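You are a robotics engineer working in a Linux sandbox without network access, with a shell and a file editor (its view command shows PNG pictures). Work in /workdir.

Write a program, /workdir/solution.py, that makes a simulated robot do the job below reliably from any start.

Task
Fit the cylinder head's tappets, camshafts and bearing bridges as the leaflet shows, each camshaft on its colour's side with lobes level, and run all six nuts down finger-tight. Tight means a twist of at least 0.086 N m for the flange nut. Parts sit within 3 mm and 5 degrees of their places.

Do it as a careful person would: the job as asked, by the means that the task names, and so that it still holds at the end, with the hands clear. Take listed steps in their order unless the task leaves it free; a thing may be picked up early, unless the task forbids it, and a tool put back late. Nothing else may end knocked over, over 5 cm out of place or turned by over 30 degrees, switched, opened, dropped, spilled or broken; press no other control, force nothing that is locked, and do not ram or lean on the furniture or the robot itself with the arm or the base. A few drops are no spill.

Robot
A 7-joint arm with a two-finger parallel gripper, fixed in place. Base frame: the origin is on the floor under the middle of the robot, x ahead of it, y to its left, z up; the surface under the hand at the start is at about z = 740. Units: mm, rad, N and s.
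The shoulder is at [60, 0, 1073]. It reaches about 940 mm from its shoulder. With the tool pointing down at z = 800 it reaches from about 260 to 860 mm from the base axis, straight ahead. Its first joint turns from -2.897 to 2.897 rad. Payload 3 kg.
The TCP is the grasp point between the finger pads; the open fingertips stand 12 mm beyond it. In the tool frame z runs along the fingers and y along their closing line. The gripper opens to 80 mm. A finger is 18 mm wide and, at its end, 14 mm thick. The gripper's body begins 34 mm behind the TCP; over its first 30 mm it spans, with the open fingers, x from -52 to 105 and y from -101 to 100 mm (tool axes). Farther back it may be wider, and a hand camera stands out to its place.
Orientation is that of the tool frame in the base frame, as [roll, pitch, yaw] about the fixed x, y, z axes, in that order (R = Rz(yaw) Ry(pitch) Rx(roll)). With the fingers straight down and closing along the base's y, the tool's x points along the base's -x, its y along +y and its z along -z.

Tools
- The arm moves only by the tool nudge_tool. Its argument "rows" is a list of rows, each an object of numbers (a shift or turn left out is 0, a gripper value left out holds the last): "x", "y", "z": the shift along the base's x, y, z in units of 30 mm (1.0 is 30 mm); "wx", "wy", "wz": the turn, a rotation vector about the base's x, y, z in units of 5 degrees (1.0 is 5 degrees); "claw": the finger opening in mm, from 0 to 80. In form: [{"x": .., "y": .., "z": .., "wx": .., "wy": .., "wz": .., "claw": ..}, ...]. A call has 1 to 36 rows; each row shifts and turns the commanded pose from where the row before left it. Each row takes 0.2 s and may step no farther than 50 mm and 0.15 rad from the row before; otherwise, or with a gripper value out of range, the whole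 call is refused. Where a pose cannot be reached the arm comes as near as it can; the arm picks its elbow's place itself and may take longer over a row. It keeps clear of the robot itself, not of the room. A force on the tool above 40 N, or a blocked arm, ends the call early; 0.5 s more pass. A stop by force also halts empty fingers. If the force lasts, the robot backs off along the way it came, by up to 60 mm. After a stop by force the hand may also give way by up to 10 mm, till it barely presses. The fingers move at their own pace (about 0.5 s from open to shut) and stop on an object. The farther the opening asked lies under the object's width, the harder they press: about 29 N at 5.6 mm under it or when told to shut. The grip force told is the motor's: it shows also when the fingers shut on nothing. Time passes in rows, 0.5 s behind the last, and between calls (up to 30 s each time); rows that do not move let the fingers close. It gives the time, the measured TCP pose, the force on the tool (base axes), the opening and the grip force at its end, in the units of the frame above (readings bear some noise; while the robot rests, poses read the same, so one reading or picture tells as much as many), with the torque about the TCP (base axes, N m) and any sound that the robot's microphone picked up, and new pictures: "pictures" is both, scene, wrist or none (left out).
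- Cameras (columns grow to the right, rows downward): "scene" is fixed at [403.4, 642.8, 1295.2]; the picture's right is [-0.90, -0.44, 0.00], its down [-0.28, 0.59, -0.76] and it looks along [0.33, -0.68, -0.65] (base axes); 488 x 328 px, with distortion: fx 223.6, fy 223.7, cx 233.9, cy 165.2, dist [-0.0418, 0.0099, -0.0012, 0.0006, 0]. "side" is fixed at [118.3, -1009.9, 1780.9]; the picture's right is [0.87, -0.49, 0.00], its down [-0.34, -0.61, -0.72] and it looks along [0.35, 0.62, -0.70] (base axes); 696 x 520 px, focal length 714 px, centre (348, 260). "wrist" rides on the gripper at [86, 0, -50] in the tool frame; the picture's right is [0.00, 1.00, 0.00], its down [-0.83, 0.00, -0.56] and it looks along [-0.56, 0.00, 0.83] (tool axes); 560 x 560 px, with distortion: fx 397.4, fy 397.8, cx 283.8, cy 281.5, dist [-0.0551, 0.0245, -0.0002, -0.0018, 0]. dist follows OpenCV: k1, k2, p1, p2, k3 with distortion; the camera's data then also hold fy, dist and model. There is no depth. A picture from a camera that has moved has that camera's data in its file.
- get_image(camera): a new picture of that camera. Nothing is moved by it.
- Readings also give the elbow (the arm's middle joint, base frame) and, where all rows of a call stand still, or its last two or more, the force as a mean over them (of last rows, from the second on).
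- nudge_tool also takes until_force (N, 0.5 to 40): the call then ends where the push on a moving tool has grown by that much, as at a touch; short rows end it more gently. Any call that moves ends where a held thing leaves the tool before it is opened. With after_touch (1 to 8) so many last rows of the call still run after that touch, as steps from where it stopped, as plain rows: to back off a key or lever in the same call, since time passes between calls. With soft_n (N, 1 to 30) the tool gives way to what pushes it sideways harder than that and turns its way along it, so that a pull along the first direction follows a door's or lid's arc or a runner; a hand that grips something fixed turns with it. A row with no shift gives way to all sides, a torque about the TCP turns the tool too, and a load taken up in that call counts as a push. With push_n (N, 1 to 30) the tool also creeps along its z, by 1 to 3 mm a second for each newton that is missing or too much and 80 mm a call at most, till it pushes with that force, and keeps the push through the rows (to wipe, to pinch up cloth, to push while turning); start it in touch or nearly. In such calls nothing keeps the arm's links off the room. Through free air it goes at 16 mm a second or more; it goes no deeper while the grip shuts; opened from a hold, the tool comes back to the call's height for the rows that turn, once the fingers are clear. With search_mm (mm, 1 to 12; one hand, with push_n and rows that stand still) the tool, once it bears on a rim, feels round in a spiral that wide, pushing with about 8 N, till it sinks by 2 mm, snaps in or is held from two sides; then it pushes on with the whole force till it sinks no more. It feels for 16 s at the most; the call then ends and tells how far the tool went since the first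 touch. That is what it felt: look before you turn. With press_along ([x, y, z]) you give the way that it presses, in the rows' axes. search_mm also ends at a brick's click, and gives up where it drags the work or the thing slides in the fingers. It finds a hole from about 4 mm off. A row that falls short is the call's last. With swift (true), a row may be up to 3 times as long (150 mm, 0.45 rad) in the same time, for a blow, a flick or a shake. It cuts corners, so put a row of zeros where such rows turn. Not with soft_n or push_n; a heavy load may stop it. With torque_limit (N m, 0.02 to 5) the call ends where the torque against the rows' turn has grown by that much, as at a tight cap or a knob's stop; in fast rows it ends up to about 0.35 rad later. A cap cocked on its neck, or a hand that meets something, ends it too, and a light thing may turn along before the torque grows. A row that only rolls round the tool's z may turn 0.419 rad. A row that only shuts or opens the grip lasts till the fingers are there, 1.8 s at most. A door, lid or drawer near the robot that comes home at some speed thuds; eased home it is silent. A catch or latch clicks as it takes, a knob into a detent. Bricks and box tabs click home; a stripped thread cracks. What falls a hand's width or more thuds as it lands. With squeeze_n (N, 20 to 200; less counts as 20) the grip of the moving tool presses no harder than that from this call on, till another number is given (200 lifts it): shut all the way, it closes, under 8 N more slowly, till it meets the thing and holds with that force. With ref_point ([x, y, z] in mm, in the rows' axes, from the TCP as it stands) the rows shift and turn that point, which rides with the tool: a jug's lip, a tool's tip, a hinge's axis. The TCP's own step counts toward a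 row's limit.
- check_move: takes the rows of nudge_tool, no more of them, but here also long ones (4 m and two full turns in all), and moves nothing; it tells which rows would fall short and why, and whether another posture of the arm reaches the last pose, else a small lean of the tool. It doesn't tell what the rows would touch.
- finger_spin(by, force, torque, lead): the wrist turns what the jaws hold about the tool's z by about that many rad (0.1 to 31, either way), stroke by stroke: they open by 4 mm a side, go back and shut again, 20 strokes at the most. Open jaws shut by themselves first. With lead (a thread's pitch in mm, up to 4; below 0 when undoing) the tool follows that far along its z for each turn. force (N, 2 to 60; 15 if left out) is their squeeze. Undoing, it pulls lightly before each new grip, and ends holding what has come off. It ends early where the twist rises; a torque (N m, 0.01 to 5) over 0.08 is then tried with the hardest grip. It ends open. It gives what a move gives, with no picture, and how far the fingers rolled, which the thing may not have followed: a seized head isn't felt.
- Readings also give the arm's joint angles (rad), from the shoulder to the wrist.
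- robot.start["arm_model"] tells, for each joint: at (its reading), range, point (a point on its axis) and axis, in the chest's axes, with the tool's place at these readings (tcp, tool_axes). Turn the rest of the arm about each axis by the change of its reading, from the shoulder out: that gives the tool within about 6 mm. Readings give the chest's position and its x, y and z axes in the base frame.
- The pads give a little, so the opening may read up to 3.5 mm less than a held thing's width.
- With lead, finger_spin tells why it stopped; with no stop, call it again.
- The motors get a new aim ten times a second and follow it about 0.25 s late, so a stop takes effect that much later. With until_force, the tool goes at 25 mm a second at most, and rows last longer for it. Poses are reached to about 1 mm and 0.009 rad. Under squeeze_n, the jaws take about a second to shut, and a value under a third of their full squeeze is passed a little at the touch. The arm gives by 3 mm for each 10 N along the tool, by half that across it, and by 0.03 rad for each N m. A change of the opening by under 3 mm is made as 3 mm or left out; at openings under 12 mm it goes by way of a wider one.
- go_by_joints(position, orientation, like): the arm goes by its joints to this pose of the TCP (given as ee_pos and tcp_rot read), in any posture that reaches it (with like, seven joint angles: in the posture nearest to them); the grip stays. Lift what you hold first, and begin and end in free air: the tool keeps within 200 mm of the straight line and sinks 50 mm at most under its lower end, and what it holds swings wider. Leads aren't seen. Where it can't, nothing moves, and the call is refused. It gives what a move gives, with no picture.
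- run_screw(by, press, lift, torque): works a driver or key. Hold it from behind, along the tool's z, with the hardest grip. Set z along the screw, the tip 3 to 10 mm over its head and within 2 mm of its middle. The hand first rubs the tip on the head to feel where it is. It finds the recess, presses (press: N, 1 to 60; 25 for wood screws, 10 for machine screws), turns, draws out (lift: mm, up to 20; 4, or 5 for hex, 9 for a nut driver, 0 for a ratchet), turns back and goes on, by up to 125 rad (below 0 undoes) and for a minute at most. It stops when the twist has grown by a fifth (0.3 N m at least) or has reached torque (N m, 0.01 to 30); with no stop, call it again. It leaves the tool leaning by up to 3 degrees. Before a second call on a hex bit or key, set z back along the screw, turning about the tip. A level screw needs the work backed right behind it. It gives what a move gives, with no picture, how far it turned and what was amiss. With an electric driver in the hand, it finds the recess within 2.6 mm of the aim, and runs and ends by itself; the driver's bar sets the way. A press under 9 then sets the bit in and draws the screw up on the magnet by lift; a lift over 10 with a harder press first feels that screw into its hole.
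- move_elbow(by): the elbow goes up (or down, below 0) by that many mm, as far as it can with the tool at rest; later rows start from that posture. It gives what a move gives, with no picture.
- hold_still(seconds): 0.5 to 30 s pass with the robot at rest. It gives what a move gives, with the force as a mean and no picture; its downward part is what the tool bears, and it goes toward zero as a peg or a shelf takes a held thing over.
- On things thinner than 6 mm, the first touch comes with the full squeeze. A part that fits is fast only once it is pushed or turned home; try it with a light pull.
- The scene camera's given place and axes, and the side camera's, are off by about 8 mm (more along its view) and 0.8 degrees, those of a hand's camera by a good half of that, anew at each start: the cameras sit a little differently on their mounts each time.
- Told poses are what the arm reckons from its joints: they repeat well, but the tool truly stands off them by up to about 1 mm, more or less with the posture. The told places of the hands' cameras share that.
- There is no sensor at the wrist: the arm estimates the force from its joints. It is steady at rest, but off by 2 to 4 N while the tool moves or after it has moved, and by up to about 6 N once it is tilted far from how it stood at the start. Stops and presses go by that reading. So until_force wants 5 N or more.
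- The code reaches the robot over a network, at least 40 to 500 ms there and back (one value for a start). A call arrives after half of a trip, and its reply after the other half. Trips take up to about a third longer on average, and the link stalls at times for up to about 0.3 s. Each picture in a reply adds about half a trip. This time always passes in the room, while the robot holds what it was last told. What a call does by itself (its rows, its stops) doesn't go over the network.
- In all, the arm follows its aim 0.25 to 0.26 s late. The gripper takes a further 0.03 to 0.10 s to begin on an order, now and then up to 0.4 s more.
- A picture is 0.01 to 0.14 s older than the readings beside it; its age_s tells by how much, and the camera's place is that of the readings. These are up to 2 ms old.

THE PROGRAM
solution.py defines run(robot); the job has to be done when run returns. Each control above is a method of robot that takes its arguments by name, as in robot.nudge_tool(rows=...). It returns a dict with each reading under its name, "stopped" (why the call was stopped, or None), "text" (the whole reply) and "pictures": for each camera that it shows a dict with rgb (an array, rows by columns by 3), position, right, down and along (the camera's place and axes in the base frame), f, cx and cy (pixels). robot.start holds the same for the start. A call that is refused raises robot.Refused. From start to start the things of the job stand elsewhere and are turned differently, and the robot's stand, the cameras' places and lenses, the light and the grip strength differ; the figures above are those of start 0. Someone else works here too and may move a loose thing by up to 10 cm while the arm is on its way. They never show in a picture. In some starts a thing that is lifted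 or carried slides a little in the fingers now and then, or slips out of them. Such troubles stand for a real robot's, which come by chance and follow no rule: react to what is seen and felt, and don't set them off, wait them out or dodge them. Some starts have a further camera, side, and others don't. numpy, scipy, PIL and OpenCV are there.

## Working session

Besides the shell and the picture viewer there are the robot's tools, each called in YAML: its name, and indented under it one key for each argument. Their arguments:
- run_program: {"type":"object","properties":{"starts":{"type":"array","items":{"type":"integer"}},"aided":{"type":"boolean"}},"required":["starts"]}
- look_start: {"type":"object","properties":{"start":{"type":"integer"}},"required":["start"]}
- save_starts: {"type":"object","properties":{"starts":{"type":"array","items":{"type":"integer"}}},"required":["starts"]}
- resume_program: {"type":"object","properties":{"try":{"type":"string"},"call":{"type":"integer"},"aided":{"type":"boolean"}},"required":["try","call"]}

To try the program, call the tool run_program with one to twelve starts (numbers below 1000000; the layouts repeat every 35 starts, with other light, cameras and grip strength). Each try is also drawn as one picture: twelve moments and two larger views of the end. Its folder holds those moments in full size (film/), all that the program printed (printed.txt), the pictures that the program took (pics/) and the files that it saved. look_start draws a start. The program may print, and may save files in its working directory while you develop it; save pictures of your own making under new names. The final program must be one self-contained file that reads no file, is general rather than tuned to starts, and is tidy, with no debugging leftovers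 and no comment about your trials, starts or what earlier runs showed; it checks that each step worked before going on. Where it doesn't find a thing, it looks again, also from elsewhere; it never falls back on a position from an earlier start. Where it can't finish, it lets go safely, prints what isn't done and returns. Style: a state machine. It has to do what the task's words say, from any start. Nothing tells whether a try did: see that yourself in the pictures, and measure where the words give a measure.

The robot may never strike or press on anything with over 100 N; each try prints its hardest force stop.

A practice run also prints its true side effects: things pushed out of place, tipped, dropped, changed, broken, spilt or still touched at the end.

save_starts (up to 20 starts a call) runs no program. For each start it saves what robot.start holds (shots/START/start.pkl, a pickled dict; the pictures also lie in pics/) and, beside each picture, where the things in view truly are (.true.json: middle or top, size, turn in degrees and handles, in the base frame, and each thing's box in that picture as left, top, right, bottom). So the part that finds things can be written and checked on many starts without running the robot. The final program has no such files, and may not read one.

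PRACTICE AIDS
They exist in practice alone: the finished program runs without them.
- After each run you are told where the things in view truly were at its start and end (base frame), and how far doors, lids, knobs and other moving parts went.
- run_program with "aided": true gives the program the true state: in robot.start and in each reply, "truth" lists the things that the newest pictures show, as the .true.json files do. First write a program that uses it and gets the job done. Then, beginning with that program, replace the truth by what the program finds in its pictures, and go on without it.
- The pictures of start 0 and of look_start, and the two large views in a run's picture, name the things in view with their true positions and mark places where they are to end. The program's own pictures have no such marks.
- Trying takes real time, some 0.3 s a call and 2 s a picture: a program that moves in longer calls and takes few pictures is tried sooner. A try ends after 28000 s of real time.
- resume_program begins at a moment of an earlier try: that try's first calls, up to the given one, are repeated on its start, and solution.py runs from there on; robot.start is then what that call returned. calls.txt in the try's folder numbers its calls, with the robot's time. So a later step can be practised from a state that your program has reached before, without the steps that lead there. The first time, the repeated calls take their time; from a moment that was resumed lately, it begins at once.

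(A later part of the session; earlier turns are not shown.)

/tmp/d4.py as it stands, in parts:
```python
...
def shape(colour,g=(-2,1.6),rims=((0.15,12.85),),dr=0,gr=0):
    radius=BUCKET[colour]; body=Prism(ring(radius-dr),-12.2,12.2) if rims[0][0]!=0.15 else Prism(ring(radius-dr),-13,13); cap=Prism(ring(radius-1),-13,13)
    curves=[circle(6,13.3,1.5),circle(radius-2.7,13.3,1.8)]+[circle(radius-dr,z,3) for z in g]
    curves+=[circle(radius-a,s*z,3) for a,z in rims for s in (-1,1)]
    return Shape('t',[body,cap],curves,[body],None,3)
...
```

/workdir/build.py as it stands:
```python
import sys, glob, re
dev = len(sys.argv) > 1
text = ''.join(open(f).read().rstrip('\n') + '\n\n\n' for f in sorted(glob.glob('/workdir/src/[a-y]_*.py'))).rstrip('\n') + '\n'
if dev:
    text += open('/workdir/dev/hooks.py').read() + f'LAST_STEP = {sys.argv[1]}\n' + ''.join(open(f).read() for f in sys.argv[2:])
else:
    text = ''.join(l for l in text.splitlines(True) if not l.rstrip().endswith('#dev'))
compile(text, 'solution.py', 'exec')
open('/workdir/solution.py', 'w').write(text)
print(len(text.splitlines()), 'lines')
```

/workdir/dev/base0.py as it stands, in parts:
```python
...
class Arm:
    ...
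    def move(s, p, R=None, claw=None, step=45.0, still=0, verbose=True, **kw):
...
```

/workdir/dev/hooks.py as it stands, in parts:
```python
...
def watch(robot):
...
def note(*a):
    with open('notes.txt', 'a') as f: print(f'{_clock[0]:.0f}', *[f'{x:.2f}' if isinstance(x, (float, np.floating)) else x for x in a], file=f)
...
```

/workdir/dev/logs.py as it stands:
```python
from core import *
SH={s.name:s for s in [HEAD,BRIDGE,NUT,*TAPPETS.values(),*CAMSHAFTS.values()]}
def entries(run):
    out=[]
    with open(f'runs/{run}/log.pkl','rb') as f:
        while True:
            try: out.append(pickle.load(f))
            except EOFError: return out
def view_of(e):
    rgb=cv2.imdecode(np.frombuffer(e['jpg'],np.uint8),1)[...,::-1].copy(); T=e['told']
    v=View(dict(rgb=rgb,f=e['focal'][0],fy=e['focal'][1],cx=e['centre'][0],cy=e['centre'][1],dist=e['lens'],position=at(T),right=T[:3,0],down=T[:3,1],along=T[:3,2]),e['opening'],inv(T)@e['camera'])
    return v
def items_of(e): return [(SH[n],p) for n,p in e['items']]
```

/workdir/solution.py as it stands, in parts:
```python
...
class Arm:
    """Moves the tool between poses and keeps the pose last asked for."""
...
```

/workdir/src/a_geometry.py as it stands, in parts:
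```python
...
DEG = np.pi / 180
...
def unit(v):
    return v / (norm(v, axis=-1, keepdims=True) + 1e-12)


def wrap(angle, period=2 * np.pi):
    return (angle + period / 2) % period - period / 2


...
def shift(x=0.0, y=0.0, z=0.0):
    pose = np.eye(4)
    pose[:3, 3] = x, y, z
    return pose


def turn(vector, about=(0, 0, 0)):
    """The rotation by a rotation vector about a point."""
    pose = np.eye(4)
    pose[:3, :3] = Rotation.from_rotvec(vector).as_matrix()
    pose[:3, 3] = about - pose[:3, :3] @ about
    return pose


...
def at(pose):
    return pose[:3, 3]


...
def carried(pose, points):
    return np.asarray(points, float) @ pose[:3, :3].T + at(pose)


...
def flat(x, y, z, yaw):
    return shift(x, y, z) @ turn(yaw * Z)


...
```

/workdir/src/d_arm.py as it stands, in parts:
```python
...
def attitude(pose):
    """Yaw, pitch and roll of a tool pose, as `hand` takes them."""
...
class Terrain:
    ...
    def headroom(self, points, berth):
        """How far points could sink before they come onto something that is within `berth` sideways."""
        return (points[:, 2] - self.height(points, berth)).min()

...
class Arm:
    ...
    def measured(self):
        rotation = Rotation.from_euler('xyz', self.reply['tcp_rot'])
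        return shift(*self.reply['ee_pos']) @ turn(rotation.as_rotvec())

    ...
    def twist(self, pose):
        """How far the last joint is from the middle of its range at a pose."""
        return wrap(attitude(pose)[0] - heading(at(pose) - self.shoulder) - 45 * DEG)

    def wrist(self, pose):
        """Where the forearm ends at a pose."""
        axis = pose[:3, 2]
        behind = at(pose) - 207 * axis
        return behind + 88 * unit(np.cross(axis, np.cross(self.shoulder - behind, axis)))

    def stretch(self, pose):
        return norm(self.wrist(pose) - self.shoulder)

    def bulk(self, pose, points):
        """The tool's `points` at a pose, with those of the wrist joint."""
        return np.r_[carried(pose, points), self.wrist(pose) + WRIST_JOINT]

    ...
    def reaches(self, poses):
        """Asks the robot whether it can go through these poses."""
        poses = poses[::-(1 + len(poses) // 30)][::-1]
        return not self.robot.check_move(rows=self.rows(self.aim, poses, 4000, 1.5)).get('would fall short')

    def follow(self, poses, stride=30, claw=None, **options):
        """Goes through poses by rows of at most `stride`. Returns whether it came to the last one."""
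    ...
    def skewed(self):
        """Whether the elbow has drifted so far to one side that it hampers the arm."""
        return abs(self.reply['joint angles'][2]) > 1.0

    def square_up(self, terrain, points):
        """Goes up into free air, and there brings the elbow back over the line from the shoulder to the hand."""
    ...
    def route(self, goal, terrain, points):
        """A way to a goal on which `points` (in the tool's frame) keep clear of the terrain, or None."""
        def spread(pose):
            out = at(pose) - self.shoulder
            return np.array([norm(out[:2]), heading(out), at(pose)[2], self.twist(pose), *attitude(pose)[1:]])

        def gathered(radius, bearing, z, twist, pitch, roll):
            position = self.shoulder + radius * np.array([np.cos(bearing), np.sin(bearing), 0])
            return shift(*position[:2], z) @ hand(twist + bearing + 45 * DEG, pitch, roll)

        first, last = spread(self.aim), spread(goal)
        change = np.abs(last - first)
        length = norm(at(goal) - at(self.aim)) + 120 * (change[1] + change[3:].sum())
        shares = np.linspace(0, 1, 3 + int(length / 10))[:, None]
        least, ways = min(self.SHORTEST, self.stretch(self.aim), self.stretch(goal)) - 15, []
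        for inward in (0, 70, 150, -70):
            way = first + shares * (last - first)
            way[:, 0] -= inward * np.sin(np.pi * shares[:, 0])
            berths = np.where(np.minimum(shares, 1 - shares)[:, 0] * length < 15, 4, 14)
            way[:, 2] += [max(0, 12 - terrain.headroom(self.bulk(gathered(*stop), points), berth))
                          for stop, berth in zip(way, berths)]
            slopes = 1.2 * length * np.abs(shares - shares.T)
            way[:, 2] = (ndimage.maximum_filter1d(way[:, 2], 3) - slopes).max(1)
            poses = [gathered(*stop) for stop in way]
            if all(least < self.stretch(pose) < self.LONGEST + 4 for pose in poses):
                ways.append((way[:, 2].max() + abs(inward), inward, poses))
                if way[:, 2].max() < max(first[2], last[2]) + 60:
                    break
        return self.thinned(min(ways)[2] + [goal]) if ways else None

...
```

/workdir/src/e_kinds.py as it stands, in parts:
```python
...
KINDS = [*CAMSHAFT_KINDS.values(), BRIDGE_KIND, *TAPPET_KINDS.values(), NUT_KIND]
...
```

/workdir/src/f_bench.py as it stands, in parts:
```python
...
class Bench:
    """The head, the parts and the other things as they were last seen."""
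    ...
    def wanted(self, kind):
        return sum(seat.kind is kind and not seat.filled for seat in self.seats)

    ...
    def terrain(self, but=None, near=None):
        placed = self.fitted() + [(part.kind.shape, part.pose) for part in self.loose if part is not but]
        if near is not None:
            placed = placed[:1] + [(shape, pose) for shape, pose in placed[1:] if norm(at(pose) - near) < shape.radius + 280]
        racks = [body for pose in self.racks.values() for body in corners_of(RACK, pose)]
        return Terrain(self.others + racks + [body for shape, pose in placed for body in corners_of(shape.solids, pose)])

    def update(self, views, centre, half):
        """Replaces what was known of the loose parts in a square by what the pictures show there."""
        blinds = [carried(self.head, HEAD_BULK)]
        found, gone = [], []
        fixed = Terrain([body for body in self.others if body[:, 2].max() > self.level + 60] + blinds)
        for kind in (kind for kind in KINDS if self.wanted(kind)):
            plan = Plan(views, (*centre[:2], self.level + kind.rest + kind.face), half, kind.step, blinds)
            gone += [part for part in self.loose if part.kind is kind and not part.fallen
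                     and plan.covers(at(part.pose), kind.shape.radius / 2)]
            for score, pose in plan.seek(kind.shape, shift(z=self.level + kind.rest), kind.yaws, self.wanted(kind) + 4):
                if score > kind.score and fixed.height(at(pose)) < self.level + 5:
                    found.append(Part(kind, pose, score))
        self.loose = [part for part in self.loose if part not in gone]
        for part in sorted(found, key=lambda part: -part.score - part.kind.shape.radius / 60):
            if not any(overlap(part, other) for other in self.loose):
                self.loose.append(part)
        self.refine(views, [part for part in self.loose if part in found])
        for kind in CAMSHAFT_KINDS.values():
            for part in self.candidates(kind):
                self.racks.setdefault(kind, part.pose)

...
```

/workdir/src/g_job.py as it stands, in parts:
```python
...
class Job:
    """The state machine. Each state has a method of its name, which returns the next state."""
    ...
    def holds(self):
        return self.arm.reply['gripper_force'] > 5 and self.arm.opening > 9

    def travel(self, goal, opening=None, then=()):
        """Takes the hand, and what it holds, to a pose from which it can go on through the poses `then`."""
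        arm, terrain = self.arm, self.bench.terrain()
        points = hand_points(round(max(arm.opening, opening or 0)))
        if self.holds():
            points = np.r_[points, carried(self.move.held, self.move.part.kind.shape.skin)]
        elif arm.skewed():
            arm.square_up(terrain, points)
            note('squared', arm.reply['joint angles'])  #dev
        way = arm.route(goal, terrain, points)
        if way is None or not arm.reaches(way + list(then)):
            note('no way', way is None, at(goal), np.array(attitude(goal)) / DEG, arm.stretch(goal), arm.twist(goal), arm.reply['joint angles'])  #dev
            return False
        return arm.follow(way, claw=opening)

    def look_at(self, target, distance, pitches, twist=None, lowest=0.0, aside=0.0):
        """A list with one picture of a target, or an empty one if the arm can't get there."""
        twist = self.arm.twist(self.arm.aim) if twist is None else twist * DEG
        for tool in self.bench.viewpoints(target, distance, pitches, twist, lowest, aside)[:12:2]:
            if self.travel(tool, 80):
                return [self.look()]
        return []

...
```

```bash
cd /workdir && for r in runs/017_*; do n=$(basename $r); echo "$n cam: $(grep 'verify .*camshaft' $r/notes.txt | tail -2 | sed -E 's/.*\]\[ *([-0-9.]+) .*/\1/' | tr '\n' ' ') nuts: $(grep 'verify nut' $r/notes.txt | sed -E 's/.*nut (q[0-9.]+) \[ *[-0-9.]+ +[-0-9.]+ +([-0-9.]+) *\].*/\2/' | tr '\n' ' ') rolled: $(grep ' spin ' $r/notes.txt | awk '{printf "%s ", $4}')" | cut -c1-260; done; ./n 017_start397 355 400 150 | grep -v '#'; echo; ./n 017_start402 330 520 130 | grep -E "move|no way|squared|have bridge|leads|STOP"
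```

```text
017_start390 cam: 0.2 0.1  nuts: 0.1 -0. 0.1 0.3 0.3 0.5  rolled: 21.1 16.2 21.3 16.2 20.9 16.7 21.1 17.6 18.2 18.9 0.7 18.3 19.2 0.2 
017_start391 cam: -0. 0.7  nuts: -0. -0.1 0.3 -0.4 0.2 -0.  rolled: 18.0 18.9 0.7 18.7 18.9 0.2 21.3 16.2 18.7 18.9 0.2 19.0 18.0 18.7 18.9 0.2 
017_start393 cam: -0.3 -0.1  nuts: 0.4 0.1 0.1 0.2 -0.1 0.2  rolled: 18.0 18.9 0.7 21.3 16.2 20.9 16.7 20.1 18.0 19.2 18.0 18.9 18.7 0.2 
017_start397 cam: -0.4 -0.2  nuts: 0.1 -0. 0.1 0.4 0.3 0.  rolled: 21.5 16.0 18.9 18.7 0.2 21.1 17.1 21.3 16.2 21.6 15.8 23.0 14.4 
017_start399 cam: -0.4 -0.  nuts: 0.2 0.5 0.2 0.2 0.3 -0.1  rolled: 18.9 18.5 0.7 21.3 16.2 20.9 16.7 22.2 15.8 21.3 16.2 19.9 17.6 
017_start402 cam: -0.4 0.6  nuts: -0.1 -0.5 -0.1 0.1 -0.3 0.1  rolled: 18.3 18.9 0.4 18.9 18.9 0.0 18.2 18.9 0.6 19.9 17.6 18.7 18.9 0.0 18.0 18.9 0.7 
017_start404 cam: 0.3 0.5  nuts: 0.1 0. -0. -0.5 -0.3 0.  rolled: 18.9 18.5 0.2 18.5 18.9 0.4 21.1 16.2 20.1 15.7 1.9 18.7 18.9 0.2 18.0 19.1 
017_start406 cam: 0. -0.6  nuts: 0.1 0.2 0.3 0. 0.1 -0.  rolled: 21.1 17.2 1.1 21.3 16.2 22.0 15.8 19.2 18.0 21.1 16.7 18.9 18.7 0.2 
017_start408 cam: -0.6 1.4  nuts: -0.1 -0.2 -0.3 -0.3 -0.3 -0.3  rolled: 19.7 18.0 20.6 17.1 20.4 17.1 19.4 18.0 18.9 18.9 0.0 20.1 17.7 
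017_start409 cam: -0.1 0.4  nuts: -0.1 -0. -0.1 -0.5 -0.2 -0.1  rolled: 20.6 17.1 18.2 18.9 0.7 18.0 18.9 0.7 20.1 17.6 20.6 17.1 20.4 17.1 
355 insert gap -0.28 [0.4 0.5 0.2][-0.1 0.1 -0.1] [-2.6, -1.1, -1.0]
358 head q0.75 [-0.9 -0.6 0.6][0. 0. 0.]
358 verify red camshaft q0.84 [-0.2 -0.1 -0.2][0.6 -0. -0. ] 
360 head q0.76 [-1.3 0.2 -0.4][0. 0. 0.1]
360 verify blue camshaft q0.85 [0.1 -0. -0.1][0. -0. 0.] 
362 head q0.80 [-1.1 -0.4 0.4][0. 0. 0.]
362 verify red camshaft q0.87 [-0.3 0. -0.3][-0.4 0.1 0. ] 
362 move bridge [-370.1 -75.6 -89. ] fit c1.3 [80.8 -0. -0. ] -> [0. 0. 35.] [90. -0. 0.]
367 peek q0.90 [0.8 -0.7 0.7][0. 0. 0.2]
371 down 0.00 [-0.7 -0.8 0.5][0. 0. 0.1]
372 settled [1.1 0.6 0.6][0. 0. 0.1]
373 STOP stopped in row 1: the force on the tool passed its limit at 40 N (the readings are from after the stop); the commanded pose is now the measur
373 grip 17.90 21.90
374 held bridge q0.80 [0.8 0.4 -0.3][0. -0.2 -0. ] w 17.90
380 held bridge q0.94 [0.7 0.4 0.7][-0. -0.3 -0.1] w 17.90
380 head q0.68 [-0.9 0.3 0.2][0. 0. 0.1]
380 align [1.4 0.5 -1.5][-0.2 0.2 -0.2] 1.48
381 held bridge q0.93 [0.7 0.4 0.8][-0.1 -0.3 -0.1] w 17.90
381 head q0.70 [-1.7 0.4 -0.1][0. 0. 0.1]
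381 align [-0.8 0.5 0.1][0.3 -0.2 -0.1] 0.90
382 held bridge q0.92 [0.7 0.3 0.7][-0.1 -0.5 -0. ] w 17.90
382 head q0.73 [-0.8 0.1 0.2][0. 0. 0.]
382 align [0.4 -1.1 -0.4][-0.1 0.5 0.3] 1.13
384 held bridge q0.92 [0.7 0.3 0.7][-0.2 -0.4 -0. ] w 17.90
384 head q0.65 [-0.9 0.1 0.1][0. 0. 0.1]
384 align [0.1 0.3 0.9][-0.1 -0.4 -0.3] 0.28
388 insert gap 1.37 [-0.3 -0.8 -1.4][-0.2 -0.3 0.2] [-1.1, -0.8, -0.4]
391 head q0.71 [0.2 0. 0.1][0. 0. -0.]
391 verify bridge q0.87 [0.3 -0.1 0.9][-0.2 0.1 -0.1] 
391 move bridge [-282.5 -107.2 -89. ] fit c1.2 [51.3 -0. 0. ] -> [100. 0. 35.] [90. -0. 0.]
396 peek q0.95 [0.2 -0.2 0.5][0. 0. -0.]
400 down 0.00 [-1.3 -0.7 0.7][0.1 0.1 -0. ]
400 settled [0. 0.6 -0.2][0.1 0.1 -0. ]

337 squared [2.852, 0.578, -2.091, 2.915, 0.806, 0.721, -1.065]
337 no way False [345.8 197.4 1076.4] [-30. 24. 0.] 370.76 -1.91 [2.852, 0.578, -2.091, 2.915, 0.806, 0.721, -1.065]
338 squared [2.852, 0.583, -2.093, 2.915, 0.806, 0.724, -1.065]
338 no way False [343.5 194.5 1076.4] [-45. 24. 0.] 346.92 -2.17 [2.852, 0.583, -2.093, 2.915, 0.806, 0.724, -1.065]
339 squared [2.852, 0.583, -2.093, 2.915, 0.806, 0.724, -1.065]
339 no way False [306.9 219.9 1075.3] [-30. 16. -0.] 338.70 -2.04 [2.852, 0.583, -2.093, 2.915, 0.806, 0.724, -1.065]
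340 squared [2.852, 0.583, -2.093, 2.915, 0.806, 0.724, -1.065]
340 no way False [303.9 212.5 1075.3] [-15. 16. -0.] 347.19 -1.76 [2.852, 0.583, -2.093, 2.915, 0.806, 0.724, -1.065]
341 squared [2.852, 0.583, -2.093, 2.915, 0.806, 0.724, -1.065]
341 no way False [302.9 204.6 1075.3] [0. 16. 0.] 354.26 -1.49 [2.852, 0.583, -2.093, 2.915, 0.806, 0.724, -1.065]
342 squared [2.852, 0.583, -2.093, 2.915, 0.806, 0.724, -1.065]
342 no way False [340.5 192.2 1076.4] [-60. 24. 0.] 321.32 -2.43 [2.852, 0.583, -2.093, 2.915, 0.806, 0.724, -1.065]
344 squared [2.852, 0.583, -2.093, 2.915, 0.806, 0.724, -1.065]
344 no way False [333.3 219.1 1076.4] [90. 24. 0.] 389.78 0.11 [2.852, 0.583, -2.093, 2.915, 0.806, 0.724, -1.065]
345 squared [2.852, 0.583, -2.093, 2.915, 0.806, 0.724, -1.065]
345 no way False [329.6 218.6 1076.4] [105. 24. -0.] 368.69 0.37 [2.852, 0.583, -2.093, 2.915, 0.806, 0.724, -1.065]
346 squared [2.852, 0.583, -2.093, 2.915, 0.806, 0.724, -1.065]
346 no way False [326.1 217.1 1076.4] [120. 24. -0.] 344.63 0.62 [2.852, 0.583, -2.093, 2.915, 0.806, 0.724, -1.065]
347 squared [2.852, 0.583, -2.093, 2.915, 0.806, 0.724, -1.065]
347 no way False [325.4 175.3 1075.3] [75. 16. 0.] 353.69 -0.06 [2.852, 0.583, -2.093, 2.915, 0.806, 0.724, -1.065]
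348 squared [2.852, 0.583, -2.093, 2.915, 0.806, 0.724, -1.065]
348 no way False [323.1 214.8 1076.4] [135. 24. 0.] 318.94 0.89 [2.852, 0.583, -2.093, 2.915, 0.806, 0.724, -1.065]
349 squared [2.852, 0.583, -2.093, 2.915, 0.806, 0.724, -1.065]
349 no way False [318.1 178.3 1075.3] [60. 16. 0.] 358.95 -0.34 [2.852, 0.583, -2.093, 2.915, 0.806, 0.724, -1.065]
350 squared [2.852, 0.583, -2.093, 2.915, 0.806, 0.724, -1.065]
350 no way False [362.7 212.5 1075.3] [-165. 16. -0.] 292.64 2.01 [2.852, 0.583, -2.093, 2.915, 0.806, 0.724, -1.065]
351 squared [2.852, 0.583, -2.093, 2.915, 0.806, 0.724, -1.065]
351 no way False [320.8 211.9 1076.4] [150. 24. 0.] 293.20 1.15 [2.852, 0.583, -2.093, 2.915, 0.806, 0.724, -1.065]
352 squared [2.852, 0.583, -2.093, 2.915, 0.806, 0.724, -1.065]
352 no way False [318.9 204.6 1076.4] [-180. 24. 0.] 248.88 1.69 [2.852, 0.583, -2.093, 2.915, 0.806, 0.724, -1.065]
353 squared [2.852, 0.583, -2.093, 2.915, 0.806, 0.724, -1.065]
353 no way False [362.7 196.8 1075.3] [165. 16. -0.] 302.87 1.52 [2.852, 0.583, -2.093, 2.915, 0.806, 0.724, -1.065]
354 squared [2.852, 0.583, -2.093, 2.915, 0.806, 0.724, -1.065]
354 no way False [359.6 219.9 1075.3] [-150. 16. -0.] 290.55 2.25 [2.852, 0.583, -2.093, 2.915, 0.806, 0.724, -1.065]
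356 squared [2.852, 0.583, -2.093, 2.915, 0.806, 0.724, -1.065]
356 no way False [326.1 217.1 1076.4] [120. 24. -0.] 344.63 0.62 [2.852, 0.583, -2.093, 2.915, 0.806, 0.724, -1.065]
356 have bridge 3 [-371. -132.]1.53 [-281. -99.]1.53
356 leads 
356 move blue camshaft [299.6 65.5 -58.3] fit c1.3 [128.6 -0. 0. ] -> [0. 40. 24.] [-180. -0. -0.]
357 squared [2.852, 0.583, -2.093, 2.915, 0.806, 0.724, -1.065]
388 move red camshaft [307.6 139. -58.3] fit c1.1 [128.6 -0. -6. ] -> [0. -40. 24.] [-180. -0. -6.]
429 move bridge [-370.9 -132. -89. ] fit c1.4 [70.2 -0. 0. ] -> [0. 0. 35.] [90. -0. 0.]
456 move bridge [-281.3 -99.2 -89. ] fit c1.0 [49.3 -0. -0. ] -> [100. 0. 35.] [90. -0. 0.]
494 squared [0.36, -0.368, -0.269, 2.131, -0.096, 1.365, -0.707]
514 leads 
514 move bridge [-161.2 -146.6 -89. ] fit c2.1 [57.5 -0. -0. ] -> [-100. 0. 35.] [90. -0. 0.]
```

View /workdir/runs/017_start397/film.png

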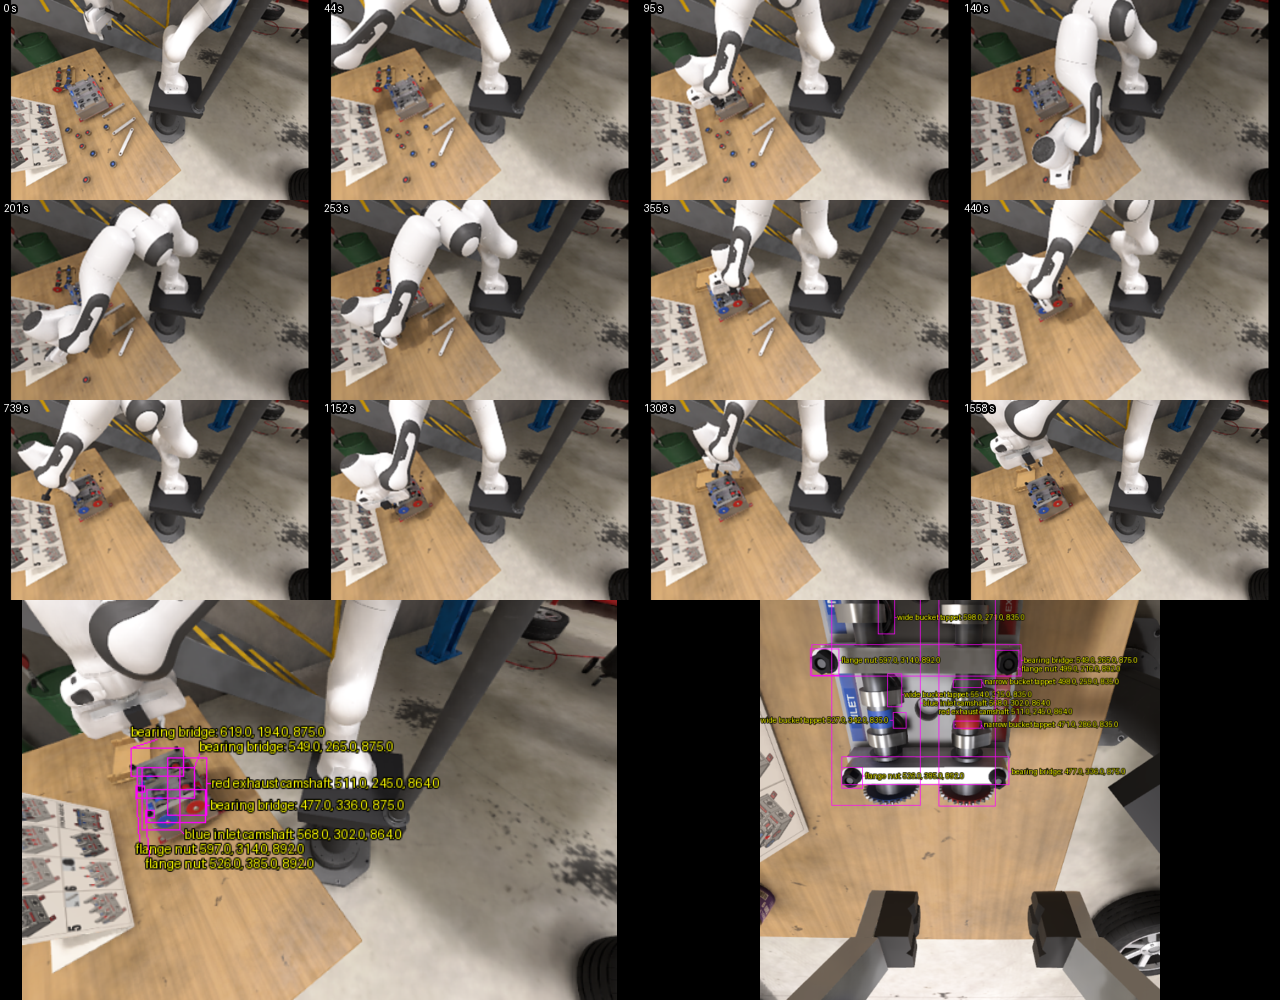

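```bash
cd /workdir && grep STOP runs/017_start397/notes.txt | cut -c1-420; cat dev/hooks.py | head -50; cat dev/tr.py; awk '$1>=300 && $1<=338' runs/017_start402/notes.txt | cut -c1-170 | sed 's/  */ /g'; grep -c squared runs/017_*/notes.txt | tr '\n' ' '
```

```text
373 STOP stopped in row 1: the force on the tool passed its limit at 40 N (the readings are from after the stop); the commanded pose is now the measured one [232.8, 473.9, 756.9] [-1.5, -1.9, 0.4]
637 STOP the twist at the wrist rose to the torque asked for [499.0, 215.6, 900.9] [-0.4, -1.8, -1.5]
823 STOP the twist at the wrist rose to the torque asked for [597.0, 313.5, 900.8] [-0.3, -0.9, -0.4]
988 STOP the twist at the wrist rose to the torque asked for [428.5, 286.2, 899.9] [-1.7, -2.1, -1.1]
1152 STOP the twist at the wrist rose to the torque asked for [526.3, 383.4, 901.4] [-1.2, -1.1, -1.6]
1168 STOP stopped in row 11: the held thing left the tool; the commanded pose is now the measured one [583.3, 133.9, 922.0] [0.2, -3.4, -1.0]
1378 STOP the twist at the wrist rose to the torque asked for [569.6, 145.1, 902.4] [-1.1, -1.6, -0.3]
1547 STOP the twist at the wrist rose to the torque asked for [667.5, 242.1, 900.5] [-2.1, -1.7, -1.5]


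import pickle, time as _time
np.set_printoptions(precision=1, suppress=True, linewidth=250)
_clock = [0.0]
def watch(robot):
    for name in ('nudge_tool', 'finger_spin', 'hold_still', 'go_by_joints'):
        def wrapped(f=getattr(robot, name), **k):
            r = f(**k); _clock[0] = r.get('time', _clock[0])
            if r.get('stopped') and 'as much as was asked' not in r['stopped']: note('STOP', r['stopped'][:160], r['ee_pos'], r['force'])
            if 'heard' in r['text'] or 'sound' in r['text']: note('SOUND', [l for l in r['text'].split('\n') if 'heard' in l or 'sound' in l])
            return r
        try: setattr(robot, name, wrapped)
        except Exception as e: print('no wrap', e)
    def image(f=robot.get_image, **k):
        r = f(**k); _truth[0] = r.get('truth'); return r
    robot.get_image = image
_truth = [None]
def six(p): return str(at(p).round(1)) + str((turn_of(p) / DEG).round(1))
def note(*a):
    with open('notes.txt', 'a') as f: print(f'{_clock[0]:.0f}', *[f'{x:.2f}' if isinstance(x, (float, np.floating)) else x for x in a], file=f)
_kept = [0]
def keep(tag, view, items, **extra):
    d = dict(tag=tag, t=_clock[0], jpg=cv2.imencode('.jpg', view.rgb[..., ::-1], [1, 97, cv2.IMWRITE_JPEG_SAMPLING_FACTOR, cv2.IMWRITE_JPEG_SAMPLING_FACTOR_444])[1].tobytes(), focal=view.focal, centre=view.centre, lens=view.lens, told=view.told, camera=view.camera,
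             truth=getattr(view, 'truth', None), opening=view.opening, items=[(it[0].name, it[1]) for it in items], **extra)
    with open('log.pkl', 'ab') as f: pickle.dump(d, f)
    note('  #', _kept[0], tag); _kept[0] += 1
def snapshot(job, kind, spot):
    b = job.bench
    return dict(head=b.head, kind=kind.name, spot=spot, filled=[s.filled for s in b.seats], racks={k.name: p for k, p in b.racks.items()},
                loose=[(p.kind.name, p.pose, p.score, p.fallen) for p in b.loose], aim=job.arm.aim)
def inventory(bench, leads=None):
    for kind in KINDS:
        ps = [p for p in bench.loose if p.kind is kind]
        if (ps or bench.wanted(kind)) and (leads is None or len(ps) != bench.wanted(kind)): note('  have', kind.name, bench.wanted(kind), ' '.join(f'{at(inv(bench.head) @ p.pose)[:2].round()}{p.score:.2f}' for p in ps))
    if leads is not None: note('  leads', ' | '.join(f'q{p.quality:.2f} s{p.score:.2f} {at(inv(bench.head) @ p.pose).round()} t{np.arccos(p.pose[2, 2]) / DEG:.0f}' for p in leads))
_look = Job.look
def _look2(self):
    v = _look(self); v.truth = _truth[0]; return v
Job.look = _look2
def tilts():
    return ' '.join(f"{t['name'][0]}{t['tilt']}" for t in _truth[0] or () if 'camshaft' in t['name'] and t['centre'][2] > 850)
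from logs import *
# tr.py run t0 t1 substr: truth (head frame) in views of a time span
run,t0,t1,sub=sys.argv[1],float(sys.argv[2]),float(sys.argv[3]),sys.argv[4]
E=entries(run); head=[e['head'] for e in E if 'head' in e][-1]; seen={}
for i,e in enumerate(E):
    if t0<=e['t']<=t1:
        for t in e.get('truth') or []:
            if sub in t['name']: seen.setdefault((tuple(carried(inv(head),t['centre']).round().astype(int).tolist()),t.get('tilt')),[]).append(i)
print([ (k,v[:3]) for k,v in seen.items()])
300 held red tappet q0.78 [-0.7 0. 0.9][-0. -0.1 -0. ] w 26.50
300 # 65 held
305 == ALIGN
305 held red tappet q0.75 [-0.5 0.1 0.7][-0.1 -0.4 -0. ] w 26.50
305 # 66 held
305 head q0.31 [0.4 0.3 0.1][0. 0. 0.]
305 align [-1.5 1.7 0.5][-0. 0.3 0.2] 2.27
305 # 67 align
306 held red tappet q0.73 [-0.8 0. 1. ][-0. 0. -0.] w 26.50
306 # 68 held
306 head q0.35 [0.5 0.2 0. ][0. 0. 0.]
306 align [ 0.3 -0.2 -0.2][-0. -0.7 0.2] 0.28
306 # 69 align
308 held red tappet q0.67 [-0.7 0. 1. ][-0.1 0.1 -0. ] w 26.50
308 # 70 held
308 head q0.32 [ 0.6 0.3 -0. ][0. 0. 0.]
308 align [-0.8 -0.3 0.1][ 0. -0. 0.1] 0.83
308 # 71 align
309 held red tappet q0.67 [-0.7 0. 1. ][-0.1 0.2 -0. ] w 26.50
309 # 72 held
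309 head q0.30 [-0.1 0.2 0.2][0. 0. 0.]
309 align [ 0.9 -0.3 -0.9][ 0. -0. 0.1] 1.14
309 # 73 align
310 == INSERT
313 insert gap 9.40 [-4. -0.4 -8.6][0.1 0.1 0.4] [1.5, 0.3, -0.2]
316 == VERIFY
316 head q0.37 [0.1 0.3 0.4][0. 0. 0.]
316 verify red tappet q0.80 [0.4 0.2 0. ][-0.3 0.3 0. ] 
316 # 74 verify
316 == CHOOSE
316 == INSPECT
316 == CHOOSE
316 move bridge [-147.3 -95.8 -89. ] drag c10.1 [57.2 -0. -0. ] -> aside 0.0 [-158.4 -144.6 -89. ] [102.1 -0. -0. ]
316 == APPROACH
321 peek q0.88 [-0.7 -0.2 0.4][0. 0. 0.1]
321 # 75 peek
321 == GRASP
326 down 0.00 [ 1.3 1. -0.1][-0.2 0.3 -0.4]
327 settled [-0.5 0.2 -0. ][-0.2 0.3 -0.4]
328 grip 18.00 42.90
328 == SLIDE
335 == LOOK_AGAIN
337 squared [2.852, 0.578, -2.091, 2.915, 0.806, 0.721, -1.065]
337 no way False [ 345.8 197.4 1076.4] [-30. 24. 0.] 370.76 -1.91 [2.852, 0.578, -2.091, 2.915, 0.806, 0.721, -1.065]
338 squared [2.852, 0.583, -2.093, 2.915, 0.806, 0.724, -1.065]
338 no way False [ 343.5 194.5 1076.4] [-45. 24. 0.] 346.92 -2.17 [2.852, 0.583, -2.093, 2.915, 0.806, 0.724, -1.065]
runs/017_start390/notes.txt:1 runs/017_start391/notes.txt:0 runs/017_start393/notes.txt:2 runs/017_start397/notes.txt:1 runs/017_start399/notes.txt:2 runs/017_start402/notes.txt:20 runs/017_start404/notes.txt:3 runs/017_start406/notes.txt:3 runs/017_start408/notes.txt:1 runs/017_start409/notes.txt:3 
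```

```bash
cd /workdir && ls runs/017_start402; awk 'NR>=1' runs/017_start402/calls.txt | grep -nE " (32[5-9]|33[0-9]|35[5-9]|36[0-4])(\.[0-9]+)? ?s" | cut -c1-200 | head -40; head -3 runs/017_start402/calls.txt | cut -c1-200; grep -h squared runs/017_*/notes.txt runs/014_*/notes.txt | awk '{print $3,$4,$5,$6}' | sort | uniq -c | sort -k1,1nr | head -30 | tr '\n' ';'
```

```text
calls.txt
film
film.png
log.pkl
notes.txt
pics
printed.txt
solution.py
206:206 325.7 s nudge_tool
207:207 326.6 s nudge_tool
208:208 327.6 s nudge_tool
209:209 330.5 s nudge_tool
210:210 331.9 s nudge_tool
211:211 334.8 s nudge_tool
212:212 337.1 s nudge_tool
213:213 337.2 s check_move
214:214 338.1 s nudge_tool
215:215 338.3 s check_move
216:216 339.2 s nudge_tool
217:217 339.4 s check_move
246:246 355.6 s nudge_tool
247:247 355.8 s check_move
248:248 356.7 s nudge_tool
249:249 356.9 s check_move
250:250 363.4 s nudge_tool
251:251 363.6 s get_image
252:252 364.9 s nudge_tool
1 12.4 s check_move
2 16.2 s nudge_tool
3 16.4 s get_image
     18 [2.852, 0.583, -2.093, 2.915,;     11 [-0.017, 1.71, 1.892, 2.009,;      1 [-0.016, 1.719, 1.888, 1.995,;      1 [-0.016, 1.721, 1.888, 1.991,;      1 [-0.016, 1.724, 1.885, 1.986,;      1 [-0.017, 1.712, 1.89, 2.005,;      1 [-0.017, 1.719, 1.888, 1.998,;      1 [-0.017, 1.723, 1.887, 1.991,;      1 [-0.019, 1.717, 1.89, 2.002,;      1 [-0.03, -0.372, 0.33, 2.133,;      1 [-0.323, -0.354, -0.014, 2.149,;      1 [-1.417, -0.358, -0.003, 2.147,;      1 [-1.51, -0.372, 0.346, 2.122,;      1 [-1.515, -0.374, 0.333, 2.138,;      1 [0.134, -0.349, -0.002, 2.136,;      1 [0.136, -0.353, -0.002, 2.143,;      1 [0.216, -0.37, 0.297, 2.131,;      1 [0.218, -0.365, 0.297, 2.128,;      1 [0.222, -0.368, 0.293, 2.136,;      1 [0.223, -0.367, 0.286, 2.135,;      1 [0.223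, -0.375, 0.293, 2.14,;      1 [0.265, -0.361, 0.286, 2.128,;      1 [0.36, -0.368, -0.269, 2.131,;      1 [0.405, -0.351, 0.01, 2.14,;      1 [0.421, -0.354, 0.005, 2.138,;      1 [0.705, -0.354, 0.054, 2.128,;      1 [0.714, -0.354, 0.024, 2.142,;      1 [0.724, -0.347, 0.075, 2.131,;      1 [0.737, -0.363, -0.305, 2.128,;      1 [0.777, -0.354, -0.086, 2.135,;
```

```bash
cd /workdir && grep -l "1.892, 2.009" runs/014_*/notes.txt; f=$(grep -l "1.892, 2.009" runs/014_*/notes.txt); grep -n -B9 -m1 "squared \[-0.01" $f | cut -c1-150 | sed 's/  */ /g'; cp solution.py old/solution_017_dev.py; mkdir -p old/src_017 && cp src/* old/src_017/
cat > dev/x_esc.py <<'E'

def run(robot):
    arm = Arm(robot)
    def show(tag, r): print(tag, r.get('time'), r['ee_pos'], r['joint angles'], r['elbow'], r['stopped'], '|', r['text'][:0])
    show('start', robot.start)
    r = robot.nudge_tool(rows=[{'z': 0.5}] * 4); show('rise', r); print(r['text'][:500])
    try:
        r = robot.move_elbow(by=400); show('elbow', r); print(r['text'][:300])
    except robot.Refused as e: print('refused', e)
    r = robot.nudge_tool(rows=[{'z': 0.5}] * 4); show('rise', r)
E
python3 build.py 6 dev/x_esc.py
```

```text
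runs/014_start373/notes.txt
762-1769 insert gap 7.58 [ 0.3 0.7 -7.6][0. 0.1 0. ] [0.0, 2.7, 2.9]
763-1769 == FASTEN
764-1830 spin gap 5.70 [ 0.2 0.5 -5.7][ 1. fingers rolled: 18.326 strokes: 7
765-1897 spin gap 4.20 [ 0.4 0.3 -4.2][ 1.2 fingers rolled: 18.85 strokes: 7
766-1953 STOP the twist at the wrist rose to the torque asked for [301.1, 543.9, 906.3] [-0.7, 1.7, 0.4]
767-1953 spin gap 3.90 [ 1. 0.1 -3.9][ -0.1 fingers rolled: 2.618 strokes: 7 stopped: the twist at the wrist rose to the torque asked for
768-2022 undo gap 6.30 21.50 None
769-2022 LOST nut [-99.2 67.5 58.4]
770-2022 == LOOK_AGAIN
771:2026 squared [-0.016, 1.724, 1.885, 1.986, -1.59, 1.915, -3.644]
2016 lines
```

resume_program:
  try: "017_start402"
  call: 211

```text
start 402: the program ran to its end; ended at 339 s after 3 calls; force stops 0; side effects: none; picture: runs/018_start402/film.png
truly, at the start (base frame, mm): blue inlet camshaft middle [799.0, 38.0, 781.0], turned -51.0 degrees; wide bucket tappet middle [248.0, 463.0, 753.0], turned -36.0 degrees; wide bucket tappet middle [374.0, 419.0, 753.0], turned -43.0 degrees; wide bucket tappet middle [426.0, 544.0, 753.0], turned -60.0 degrees; wide bucket tappet middle [487.0, 415.0, 753.0], turned -18.0 degrees; red exhaust camshaft middle [856.0, 84.0, 781.0], turned -51.0 degrees; narrow bucket tappet middle [384.0, 329.0, 753.0], turned -19.0 degrees; narrow bucket tappet middle [483.0, 336.0, 753.0], turned -29.0 degrees; narrow bucket tappet middle [430.0, 621.0, 753.0], turned -73.0 degrees; narrow bucket tappet middle [495.0, 523.0, 753.0], turned -10.0 degrees; bearing bridge middle [192.0, 363.0, 751.0], turned -20.0 degrees; bearing bridge middle [279.0, 323.0, 751.0], turned -41.0 degrees; bearing bridge middle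 [376.0, 230.0, 751.0], turned -33.0 degrees; flange nut middle [629.0, 60.0, 746.0], turned -49.0 degrees; flange nut middle [612.0, -134.0, 746.0], turned -39.0 degrees; flange nut middle [694.0, -122.0, 746.0], turned -74.0 degrees
truly, at the end (base frame, mm): blue inlet camshaft middle [799.0, 38.0, 781.0], turned -51.0 degrees; wide bucket tappet middle [625.0, 174.0, 835.0], turned -87.0 degrees; wide bucket tappet middle [528.0, 271.0, 835.0], turned -92.0 degrees; wide bucket tappet middle [598.0, 201.0, 835.0], turned -89.0 degrees; wide bucket tappet middle [554.0, 245.0, 835.0], turned -33.0 degrees; red exhaust camshaft middle [856.0, 84.0, 781.0], turned -51.0 degrees; narrow bucket tappet middle [542.0, 144.0, 835.0], turned -49.0 degrees; narrow bucket tappet middle [569.0, 118.0, 835.0], turned -29.0 degrees; narrow bucket tappet middle [471.0, 215.0, 835.0], turned -116.0 degrees; narrow bucket tappet middle [498.0, 188.0, 835.0], turned -13.0 degrees; bearing bridge middle [192.0, 363.0, 751.0], turned -20.0 degrees; bearing bridge middle [279.0, 323.0, 751.0], turned -41.0 degrees; bearing bridge middle [330.0, 204.0, 751.0], turned -32.0 degrees; flange nut middle [629.0, 60.0, 746.0], turned -49.0 degrees; flange nut middle [612.0, -134.0, 746.0], turned -39.0 degrees; flange nut middle [694.0, -122.0, 746.0], turned -74.0 degrees
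start 334.8 [297.2, 153.4, 808.4] [2.358, 0.454, -1.398, 2.939, 1.316, 0.466, -1.319] [9.9, 164.0, 1351.0] None | 
rise 336.7 [297.3, 153.4, 861.2] [2.845, 0.545, -1.958, 3.012, 1.0, 0.607, -1.089] [-48.9, 113.2, 1359.1] None | 
time: 336.7
ee_pos: [297.3, 153.4, 861.2]
tcp_rot: [3.14, -0.005, -2.133]
force: [1.1, 0.1, 0.3]
ft_torque: [0.16, 0.21, -0.15]
gripper_width: 23.8
gripper_force: 0.0
joint angles: [2.845, 0.545, -1.958, 3.012, 1.0, 0.607, -1.089]
elbow: [-48.9, 113.2, 1359.1]
out of reach, approached as far as the arm can: row 4 (row 4: the arm would meet the robot's body; short by 7.0 mm and 0.0 rad)
joints allow a turn about the tool's z of: [0.0, -2.443]
chest position: [-0.1, 0.1, 1073.0]
chest axes: [[1.0,
elbow 337.6 [297.4, 153.3, 861.1] [2.845, 0.543, -1.957, 3.012, 1.0, 0.607, -1.089] [-48.0, 112.9, 1360.0] None | 
time: 337.6
ee_pos: [297.4, 153.3, 861.1]
tcp_rot: [3.14, -0.005, -2.133]
force: [1.1, 0.0, 0.4]
ft_torque: [0.16, 0.21, -0.15]
gripper_width: 23.8
gripper_force: 0.1
joint angles: [2.845, 0.543, -1.957, 3.012, 1.0, 0.607, -1.089]
elbow: [-48.0, 112.9, 1360.0]
out of reach, approached as far as the 
rise 338.5 [297.4, 153.3, 861.1] [2.845, 0.545, -1.957, 3.012, 1.0, 0.607, -1.089] [-48.0, 112.9, 1360.0] None |
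```

```bash
cd /workdir && grep -E " 20(1[0-9]|2[0-9])\.[0-9] s" runs/014_start373/calls.txt | head; sed -n 771,775p runs/014_start373/notes.txt | cut -c1-170; cat > dev/x_esc.py <<'E'

def run(robot):
    arm = Arm(robot)
    def show(tag, r): print(tag, r.get('time'), r['ee_pos'], r['tcp_rot'], r['joint angles'], r['elbow'], r['stopped'], [l for l in r['text'].split('\n') if 'reach' in l or 'allow' in l])
    show('start', robot.start)
    print(robot.start['arm_model']['range'] if 'arm_model' in robot.start else None, arm.twist(arm.aim) / DEG)
    r = robot.nudge_tool(rows=[{'z': 0.5}] * 4); show('rise', r)
    r = robot.move_elbow(by=400); show('elbow', r)
    r = robot.nudge_tool(rows=[{'wz': -1 * np.sign(arm.twist(arm.aim))}] * 8); show('twist', r)
    r = robot.move_elbow(by=400); show('elbow', r)
    r = robot.nudge_tool(rows=[{'z': 1}] * 4); show('rise', r)
E
python3 build.py 6 dev/x_esc.py
```

```text
604 2021.9 s finger_spin
605 2022.7 s nudge_tool
606 2023.7 s nudge_tool
607 2025.8 s nudge_tool
608 2025.9 s check_move
609 2026.8 s nudge_tool
610 2026.9 s check_move
611 2027.8 s nudge_tool
612 2027.9 s check_move
613 2028.8 s nudge_tool
2026 squared [-0.016, 1.724, 1.885, 1.986, -1.59, 1.915, -3.644]
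2026 no way False [325.1 543.6 986.1] [ 0. 24.  0.] 573.10 -1.90 [-0.016, 1.724, 1.885, 1.986, -1.59, 1.915, -3.644]
2027 squared [-0.017, 1.723, 1.887, 1.991, -1.587, 1.915, -3.641]
2027 no way False [324.3 549.9 986.1] [15. 24. -0.] 597.60 -1.65 [-0.017, 1.723, 1.887, 1.991, -1.587, 1.915, -3.641]
2028 squared [-0.016, 1.721, 1.888, 1.991, -1.585, 1.915, -3.639]
2017 lines
```

```bash
cd /workdir && python3 - <<'E'
p='src/d_arm.py'; s=open(p).read()
s=s.replace('''        return abs(self.reply['joint angles'][2]) > 1.0
''','''        return abs(self.reply['joint angles'][2]) > 0.8

    def unfold(self, terrain, points):
        """Leans and shifts the hand away from the robot's body, while it is too near to rise past the shoulder."""
        for _ in range(3):
            if self.stretch(self.aim, rising=True) > self.SHORTEST - 10:
                return
            out = unit((at(self.aim) - self.shoulder) * (1, 1, 0))
            side = np.cross(Z, out)
            steps = (shift(*20 * way) @ turn(lean * DEG * side, at(self.aim)) @ self.aim
                     for lean in (9, 0) for way in (out, 0 * out, side, -side, -Z))
            clear = (pose for pose in steps if terrain.headroom(self.bulk(pose, points), 4) > 3 and self.reaches([pose]))
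            for pose in islice(clear, 1):
                self.follow([pose], 10)
''')
s=s.replace('''    def stretch(self, pose):
        return norm(self.wrist(pose) - self.shoulder)
''','''    def stretch(self, pose, rising=False):
        """How far the wrist is from the shoulder at a pose, or how near it comes as the tool rises from there."""
        way = self.wrist(pose) - self.shoulder
        return norm(way[:2] if rising and way[2] < 0 else way)
''')
s=s.replace('''        first, last = spread(self.aim), spread(goal)
''','''        first, last = spread(self.aim), spread(goal)
        wound = -self.reply['joint angles'][6] - 45 * DEG
        first[3] = wound + wrap(first[3] - wound)
''')
open(p,'w').write(s)
p='src/g_job.py'; s=open(p).read()
old=s[s.index("        if self.holds():\n            points = np.r_"):s.index("        way = arm.route(goal, terrain, points)")]
new='''        if self.holds():
            points = np.r_[points, carried(self.move.held, self.move.part.kind.shape.skin)]
        arm.unfold(terrain, points)
        if arm.skewed() and not self.holds():
            arm.square_up(terrain, points)
            note('squared', arm.reply['joint angles'])  #dev
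'''
s=s.replace(old,new); open(p,'w').write(s)
p='src/f_bench.py'; s=open(p).read()
s=s.replace('''        for kind in (kind for kind in KINDS if self.wanted(kind)):''','''        for kind in (kind for kind in KINDS if views and self.wanted(kind)):''')
open(p,'w').write(s)
E
sed -n 1,22p src/a_geometry.py; grep -E " cal " runs/017_start402/notes.txt runs/014_start373/notes.txt | cut -c1-140
```

```text
"""Fits a cylinder head's tappets, camshafts, bearing bridges and nuts.

Units are mm, rad, N and s. Poses are 4 x 4 matrices. In the head's frame x runs along the
camshafts away from the sprockets, y towards the inlet side and z up from the deck.
"""
from contextlib import suppress
from dataclasses import dataclass, field
from enum import Enum, auto
from functools import cache
from itertools import product

import cv2
import numpy as np
from numpy.linalg import inv, norm
from scipy import ndimage, optimize, signal
from scipy.spatial import ConvexHull
from scipy.spatial.transform import Rotation

X, Y, Z = np.eye(3)
DEG = np.pi / 180
TABLE = 740.0
DECK = TABLE + 100
runs/017_start402/notes.txt:32 cal [547.9 195.4 840. ][  0.    0.  -44.9] [-1.   3.2 -2.6][ 0.2 -0.1 -0.9]
runs/017_start402/notes.txt:55 cal [547.9 195.5 840.3][  0.   0. -45.] [-0.9  3.5 -3.1][ 0.2 -0.1 -0.9]
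runs/014_start373/notes.txt:29 cal [399.9 476.1 841.1][ 0.  0. -0.] [-1.9 -0.3  2. ][-0.  -0.   0.3]
runs/014_start373/notes.txt:50 cal [399.9 476.1 841. ][ 0.  0. -0.] [-1.9  0.7  1.9][ 0.2 -0.   0.2]
```

```bash
cd /workdir && sed -i 's/^from itertools import product/from itertools import islice, product/' src/a_geometry.py && cat > dev/x_esc.py <<'E'

def run(robot):
    watch(robot)
    job = Job.__new__(Job); arm = job.arm = Arm.__new__(Arm); job.robot = arm.robot = robot; arm.reply = robot.start
    arm.shoulder = np.array([60., 0, 1073]); arm.aim = arm.measured(); job.move = None
    near = at(arm.aim)[1] < 300
    job.bench = Bench(arm, flat(547.9, 195.5, 840.3, -45 * DEG) if near else flat(399.9, 476.1, 841, 0))
    for seat in job.bench.seats: seat.filled = seat.step < (4 if near else 7)
    def show(tag): r = arm.reply; print(tag, r.get('time'), r['ee_pos'], np.array(attitude(arm.aim)) / DEG, r['joint angles'], round(arm.twist(arm.aim) / DEG), round(arm.stretch(arm.aim, True)))
    show('start')
    unfold = arm.unfold
    def u(*a): unfold(*a); show('unfolded')
    arm.unfold = u
    job.correction = np.eye(4)
    print(len(job.look_at(np.r_[at(arm.aim)[:2], 755], 400, (24, 16, 32, 8), 0, 980))); show('end')
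E
python3 build.py 6 dev/x_esc.py
```

```text
2039 lines
```

resume_program:
  try: "017_start402"
  call: 214

```text
start 402: the program ran to its end; ended at 345 s after 12 calls; force stops 0; side effects: none; picture: runs/019_start402/film.png
truly, at the start (base frame, mm): blue inlet camshaft middle [799.0, 38.0, 781.0], turned -51.0 degrees; wide bucket tappet middle [248.0, 463.0, 753.0], turned -36.0 degrees; wide bucket tappet middle [374.0, 419.0, 753.0], turned -43.0 degrees; wide bucket tappet middle [426.0, 544.0, 753.0], turned -60.0 degrees; wide bucket tappet middle [487.0, 415.0, 753.0], turned -18.0 degrees; red exhaust camshaft middle [856.0, 84.0, 781.0], turned -51.0 degrees; narrow bucket tappet middle [384.0, 329.0, 753.0], turned -19.0 degrees; narrow bucket tappet middle [483.0, 336.0, 753.0], turned -29.0 degrees; narrow bucket tappet middle [430.0, 621.0, 753.0], turned -73.0 degrees; narrow bucket tappet middle [495.0, 523.0, 753.0], turned -10.0 degrees; bearing bridge middle [192.0, 363.0, 751.0], turned -20.0 degrees; bearing bridge middle [279.0, 323.0, 751.0], turned -41.0 degrees; bearing bridge middle [376.0, 230.0, 751.0], turned -33.0 degrees; flange nut middle [629.0, 60.0, 746.0], turned -49.0 degrees; flange nut middle [612.0, -134.0, 746.0], turned -39.0 degrees; flange nut middle [694.0, -122.0, 746.0], turned -74.0 degrees
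truly, at the end (base frame, mm): blue inlet camshaft middle [799.0, 38.0, 781.0], turned -51.0 degrees; wide bucket tappet middle [625.0, 174.0, 835.0], turned -87.0 degrees; wide bucket tappet middle [528.0, 271.0, 835.0], turned -92.0 degrees; wide bucket tappet middle [598.0, 201.0, 835.0], turned -89.0 degrees; wide bucket tappet middle [554.0, 245.0, 835.0], turned -33.0 degrees; red exhaust camshaft middle [856.0, 84.0, 781.0], turned -51.0 degrees; narrow bucket tappet middle [542.0, 144.0, 835.0], turned -49.0 degrees; narrow bucket tappet middle [569.0, 118.0, 835.0], turned -29.0 degrees; narrow bucket tappet middle [471.0, 215.0, 835.0], turned -116.0 degrees; narrow bucket tappet middle [498.0, 188.0, 835.0], turned -13.0 degrees; bearing bridge middle [192.0, 363.0, 751.0], turned -20.0 degrees; bearing bridge middle [279.0, 323.0, 751.0], turned -41.0 degrees; bearing bridge middle [330.0, 204.0, 751.0], turned -32.0 degrees; flange nut middle [629.0, 60.0, 746.0], turned -49.0 degrees; flange nut middle [612.0, -134.0, 746.0], turned -39.0 degrees; flange nut middle [694.0, -122.0, 746.0], turned -74.0 degrees
start 338.1 [328.8, 172.4, 900.8] [61.8  0.2  0.2] [2.852, 0.583, -2.093, 2.915, 0.806, 0.724, -1.065] -16 235
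unfolded 338.1 [328.8, 172.4, 900.8] [61.8  0.2  0.2] [2.852, 0.583, -2.093, 2.915, 0.806, 0.724, -1.065] -16 235
unfolded 339.1 [328.8, 172.4, 900.8] [61.8  0.2  0.2] [2.852, 0.583, -2.093, 2.915, 0.806, 0.724, -1.065] -16 235
unfolded 340.2 [328.8, 172.4, 900.8] [61.8  0.2  0.2] [2.852, 0.583, -2.093, 2.915, 0.806, 0.724, -1.065] -16 235
unfolded 341.2 [328.8, 172.4, 900.8] [61.8  0.2  0.2] [2.852, 0.583, -2.093, 2.915, 0.806, 0.724, -1.065] -16 235
unfolded 342.3 [328.8, 172.4, 900.8] [61.8  0.2  0.2] [2.852, 0.583, -2.093, 2.915, 0.806, 0.724, -1.065] -16 235
unfolded 343.4 [328.8, 172.4, 900.8] [61.8  0.2  0.2] [2.852, 0.583, -2.093, 2.915, 0.806, 0.724, -1.065] -16 235
0
end 344.4 [328.8, 172.4, 900.8] [61.8  0.2  0.2] [2.852, 0.583, -2.093, 2.915, 0.806, 0.724, -1.065] -16 235
```

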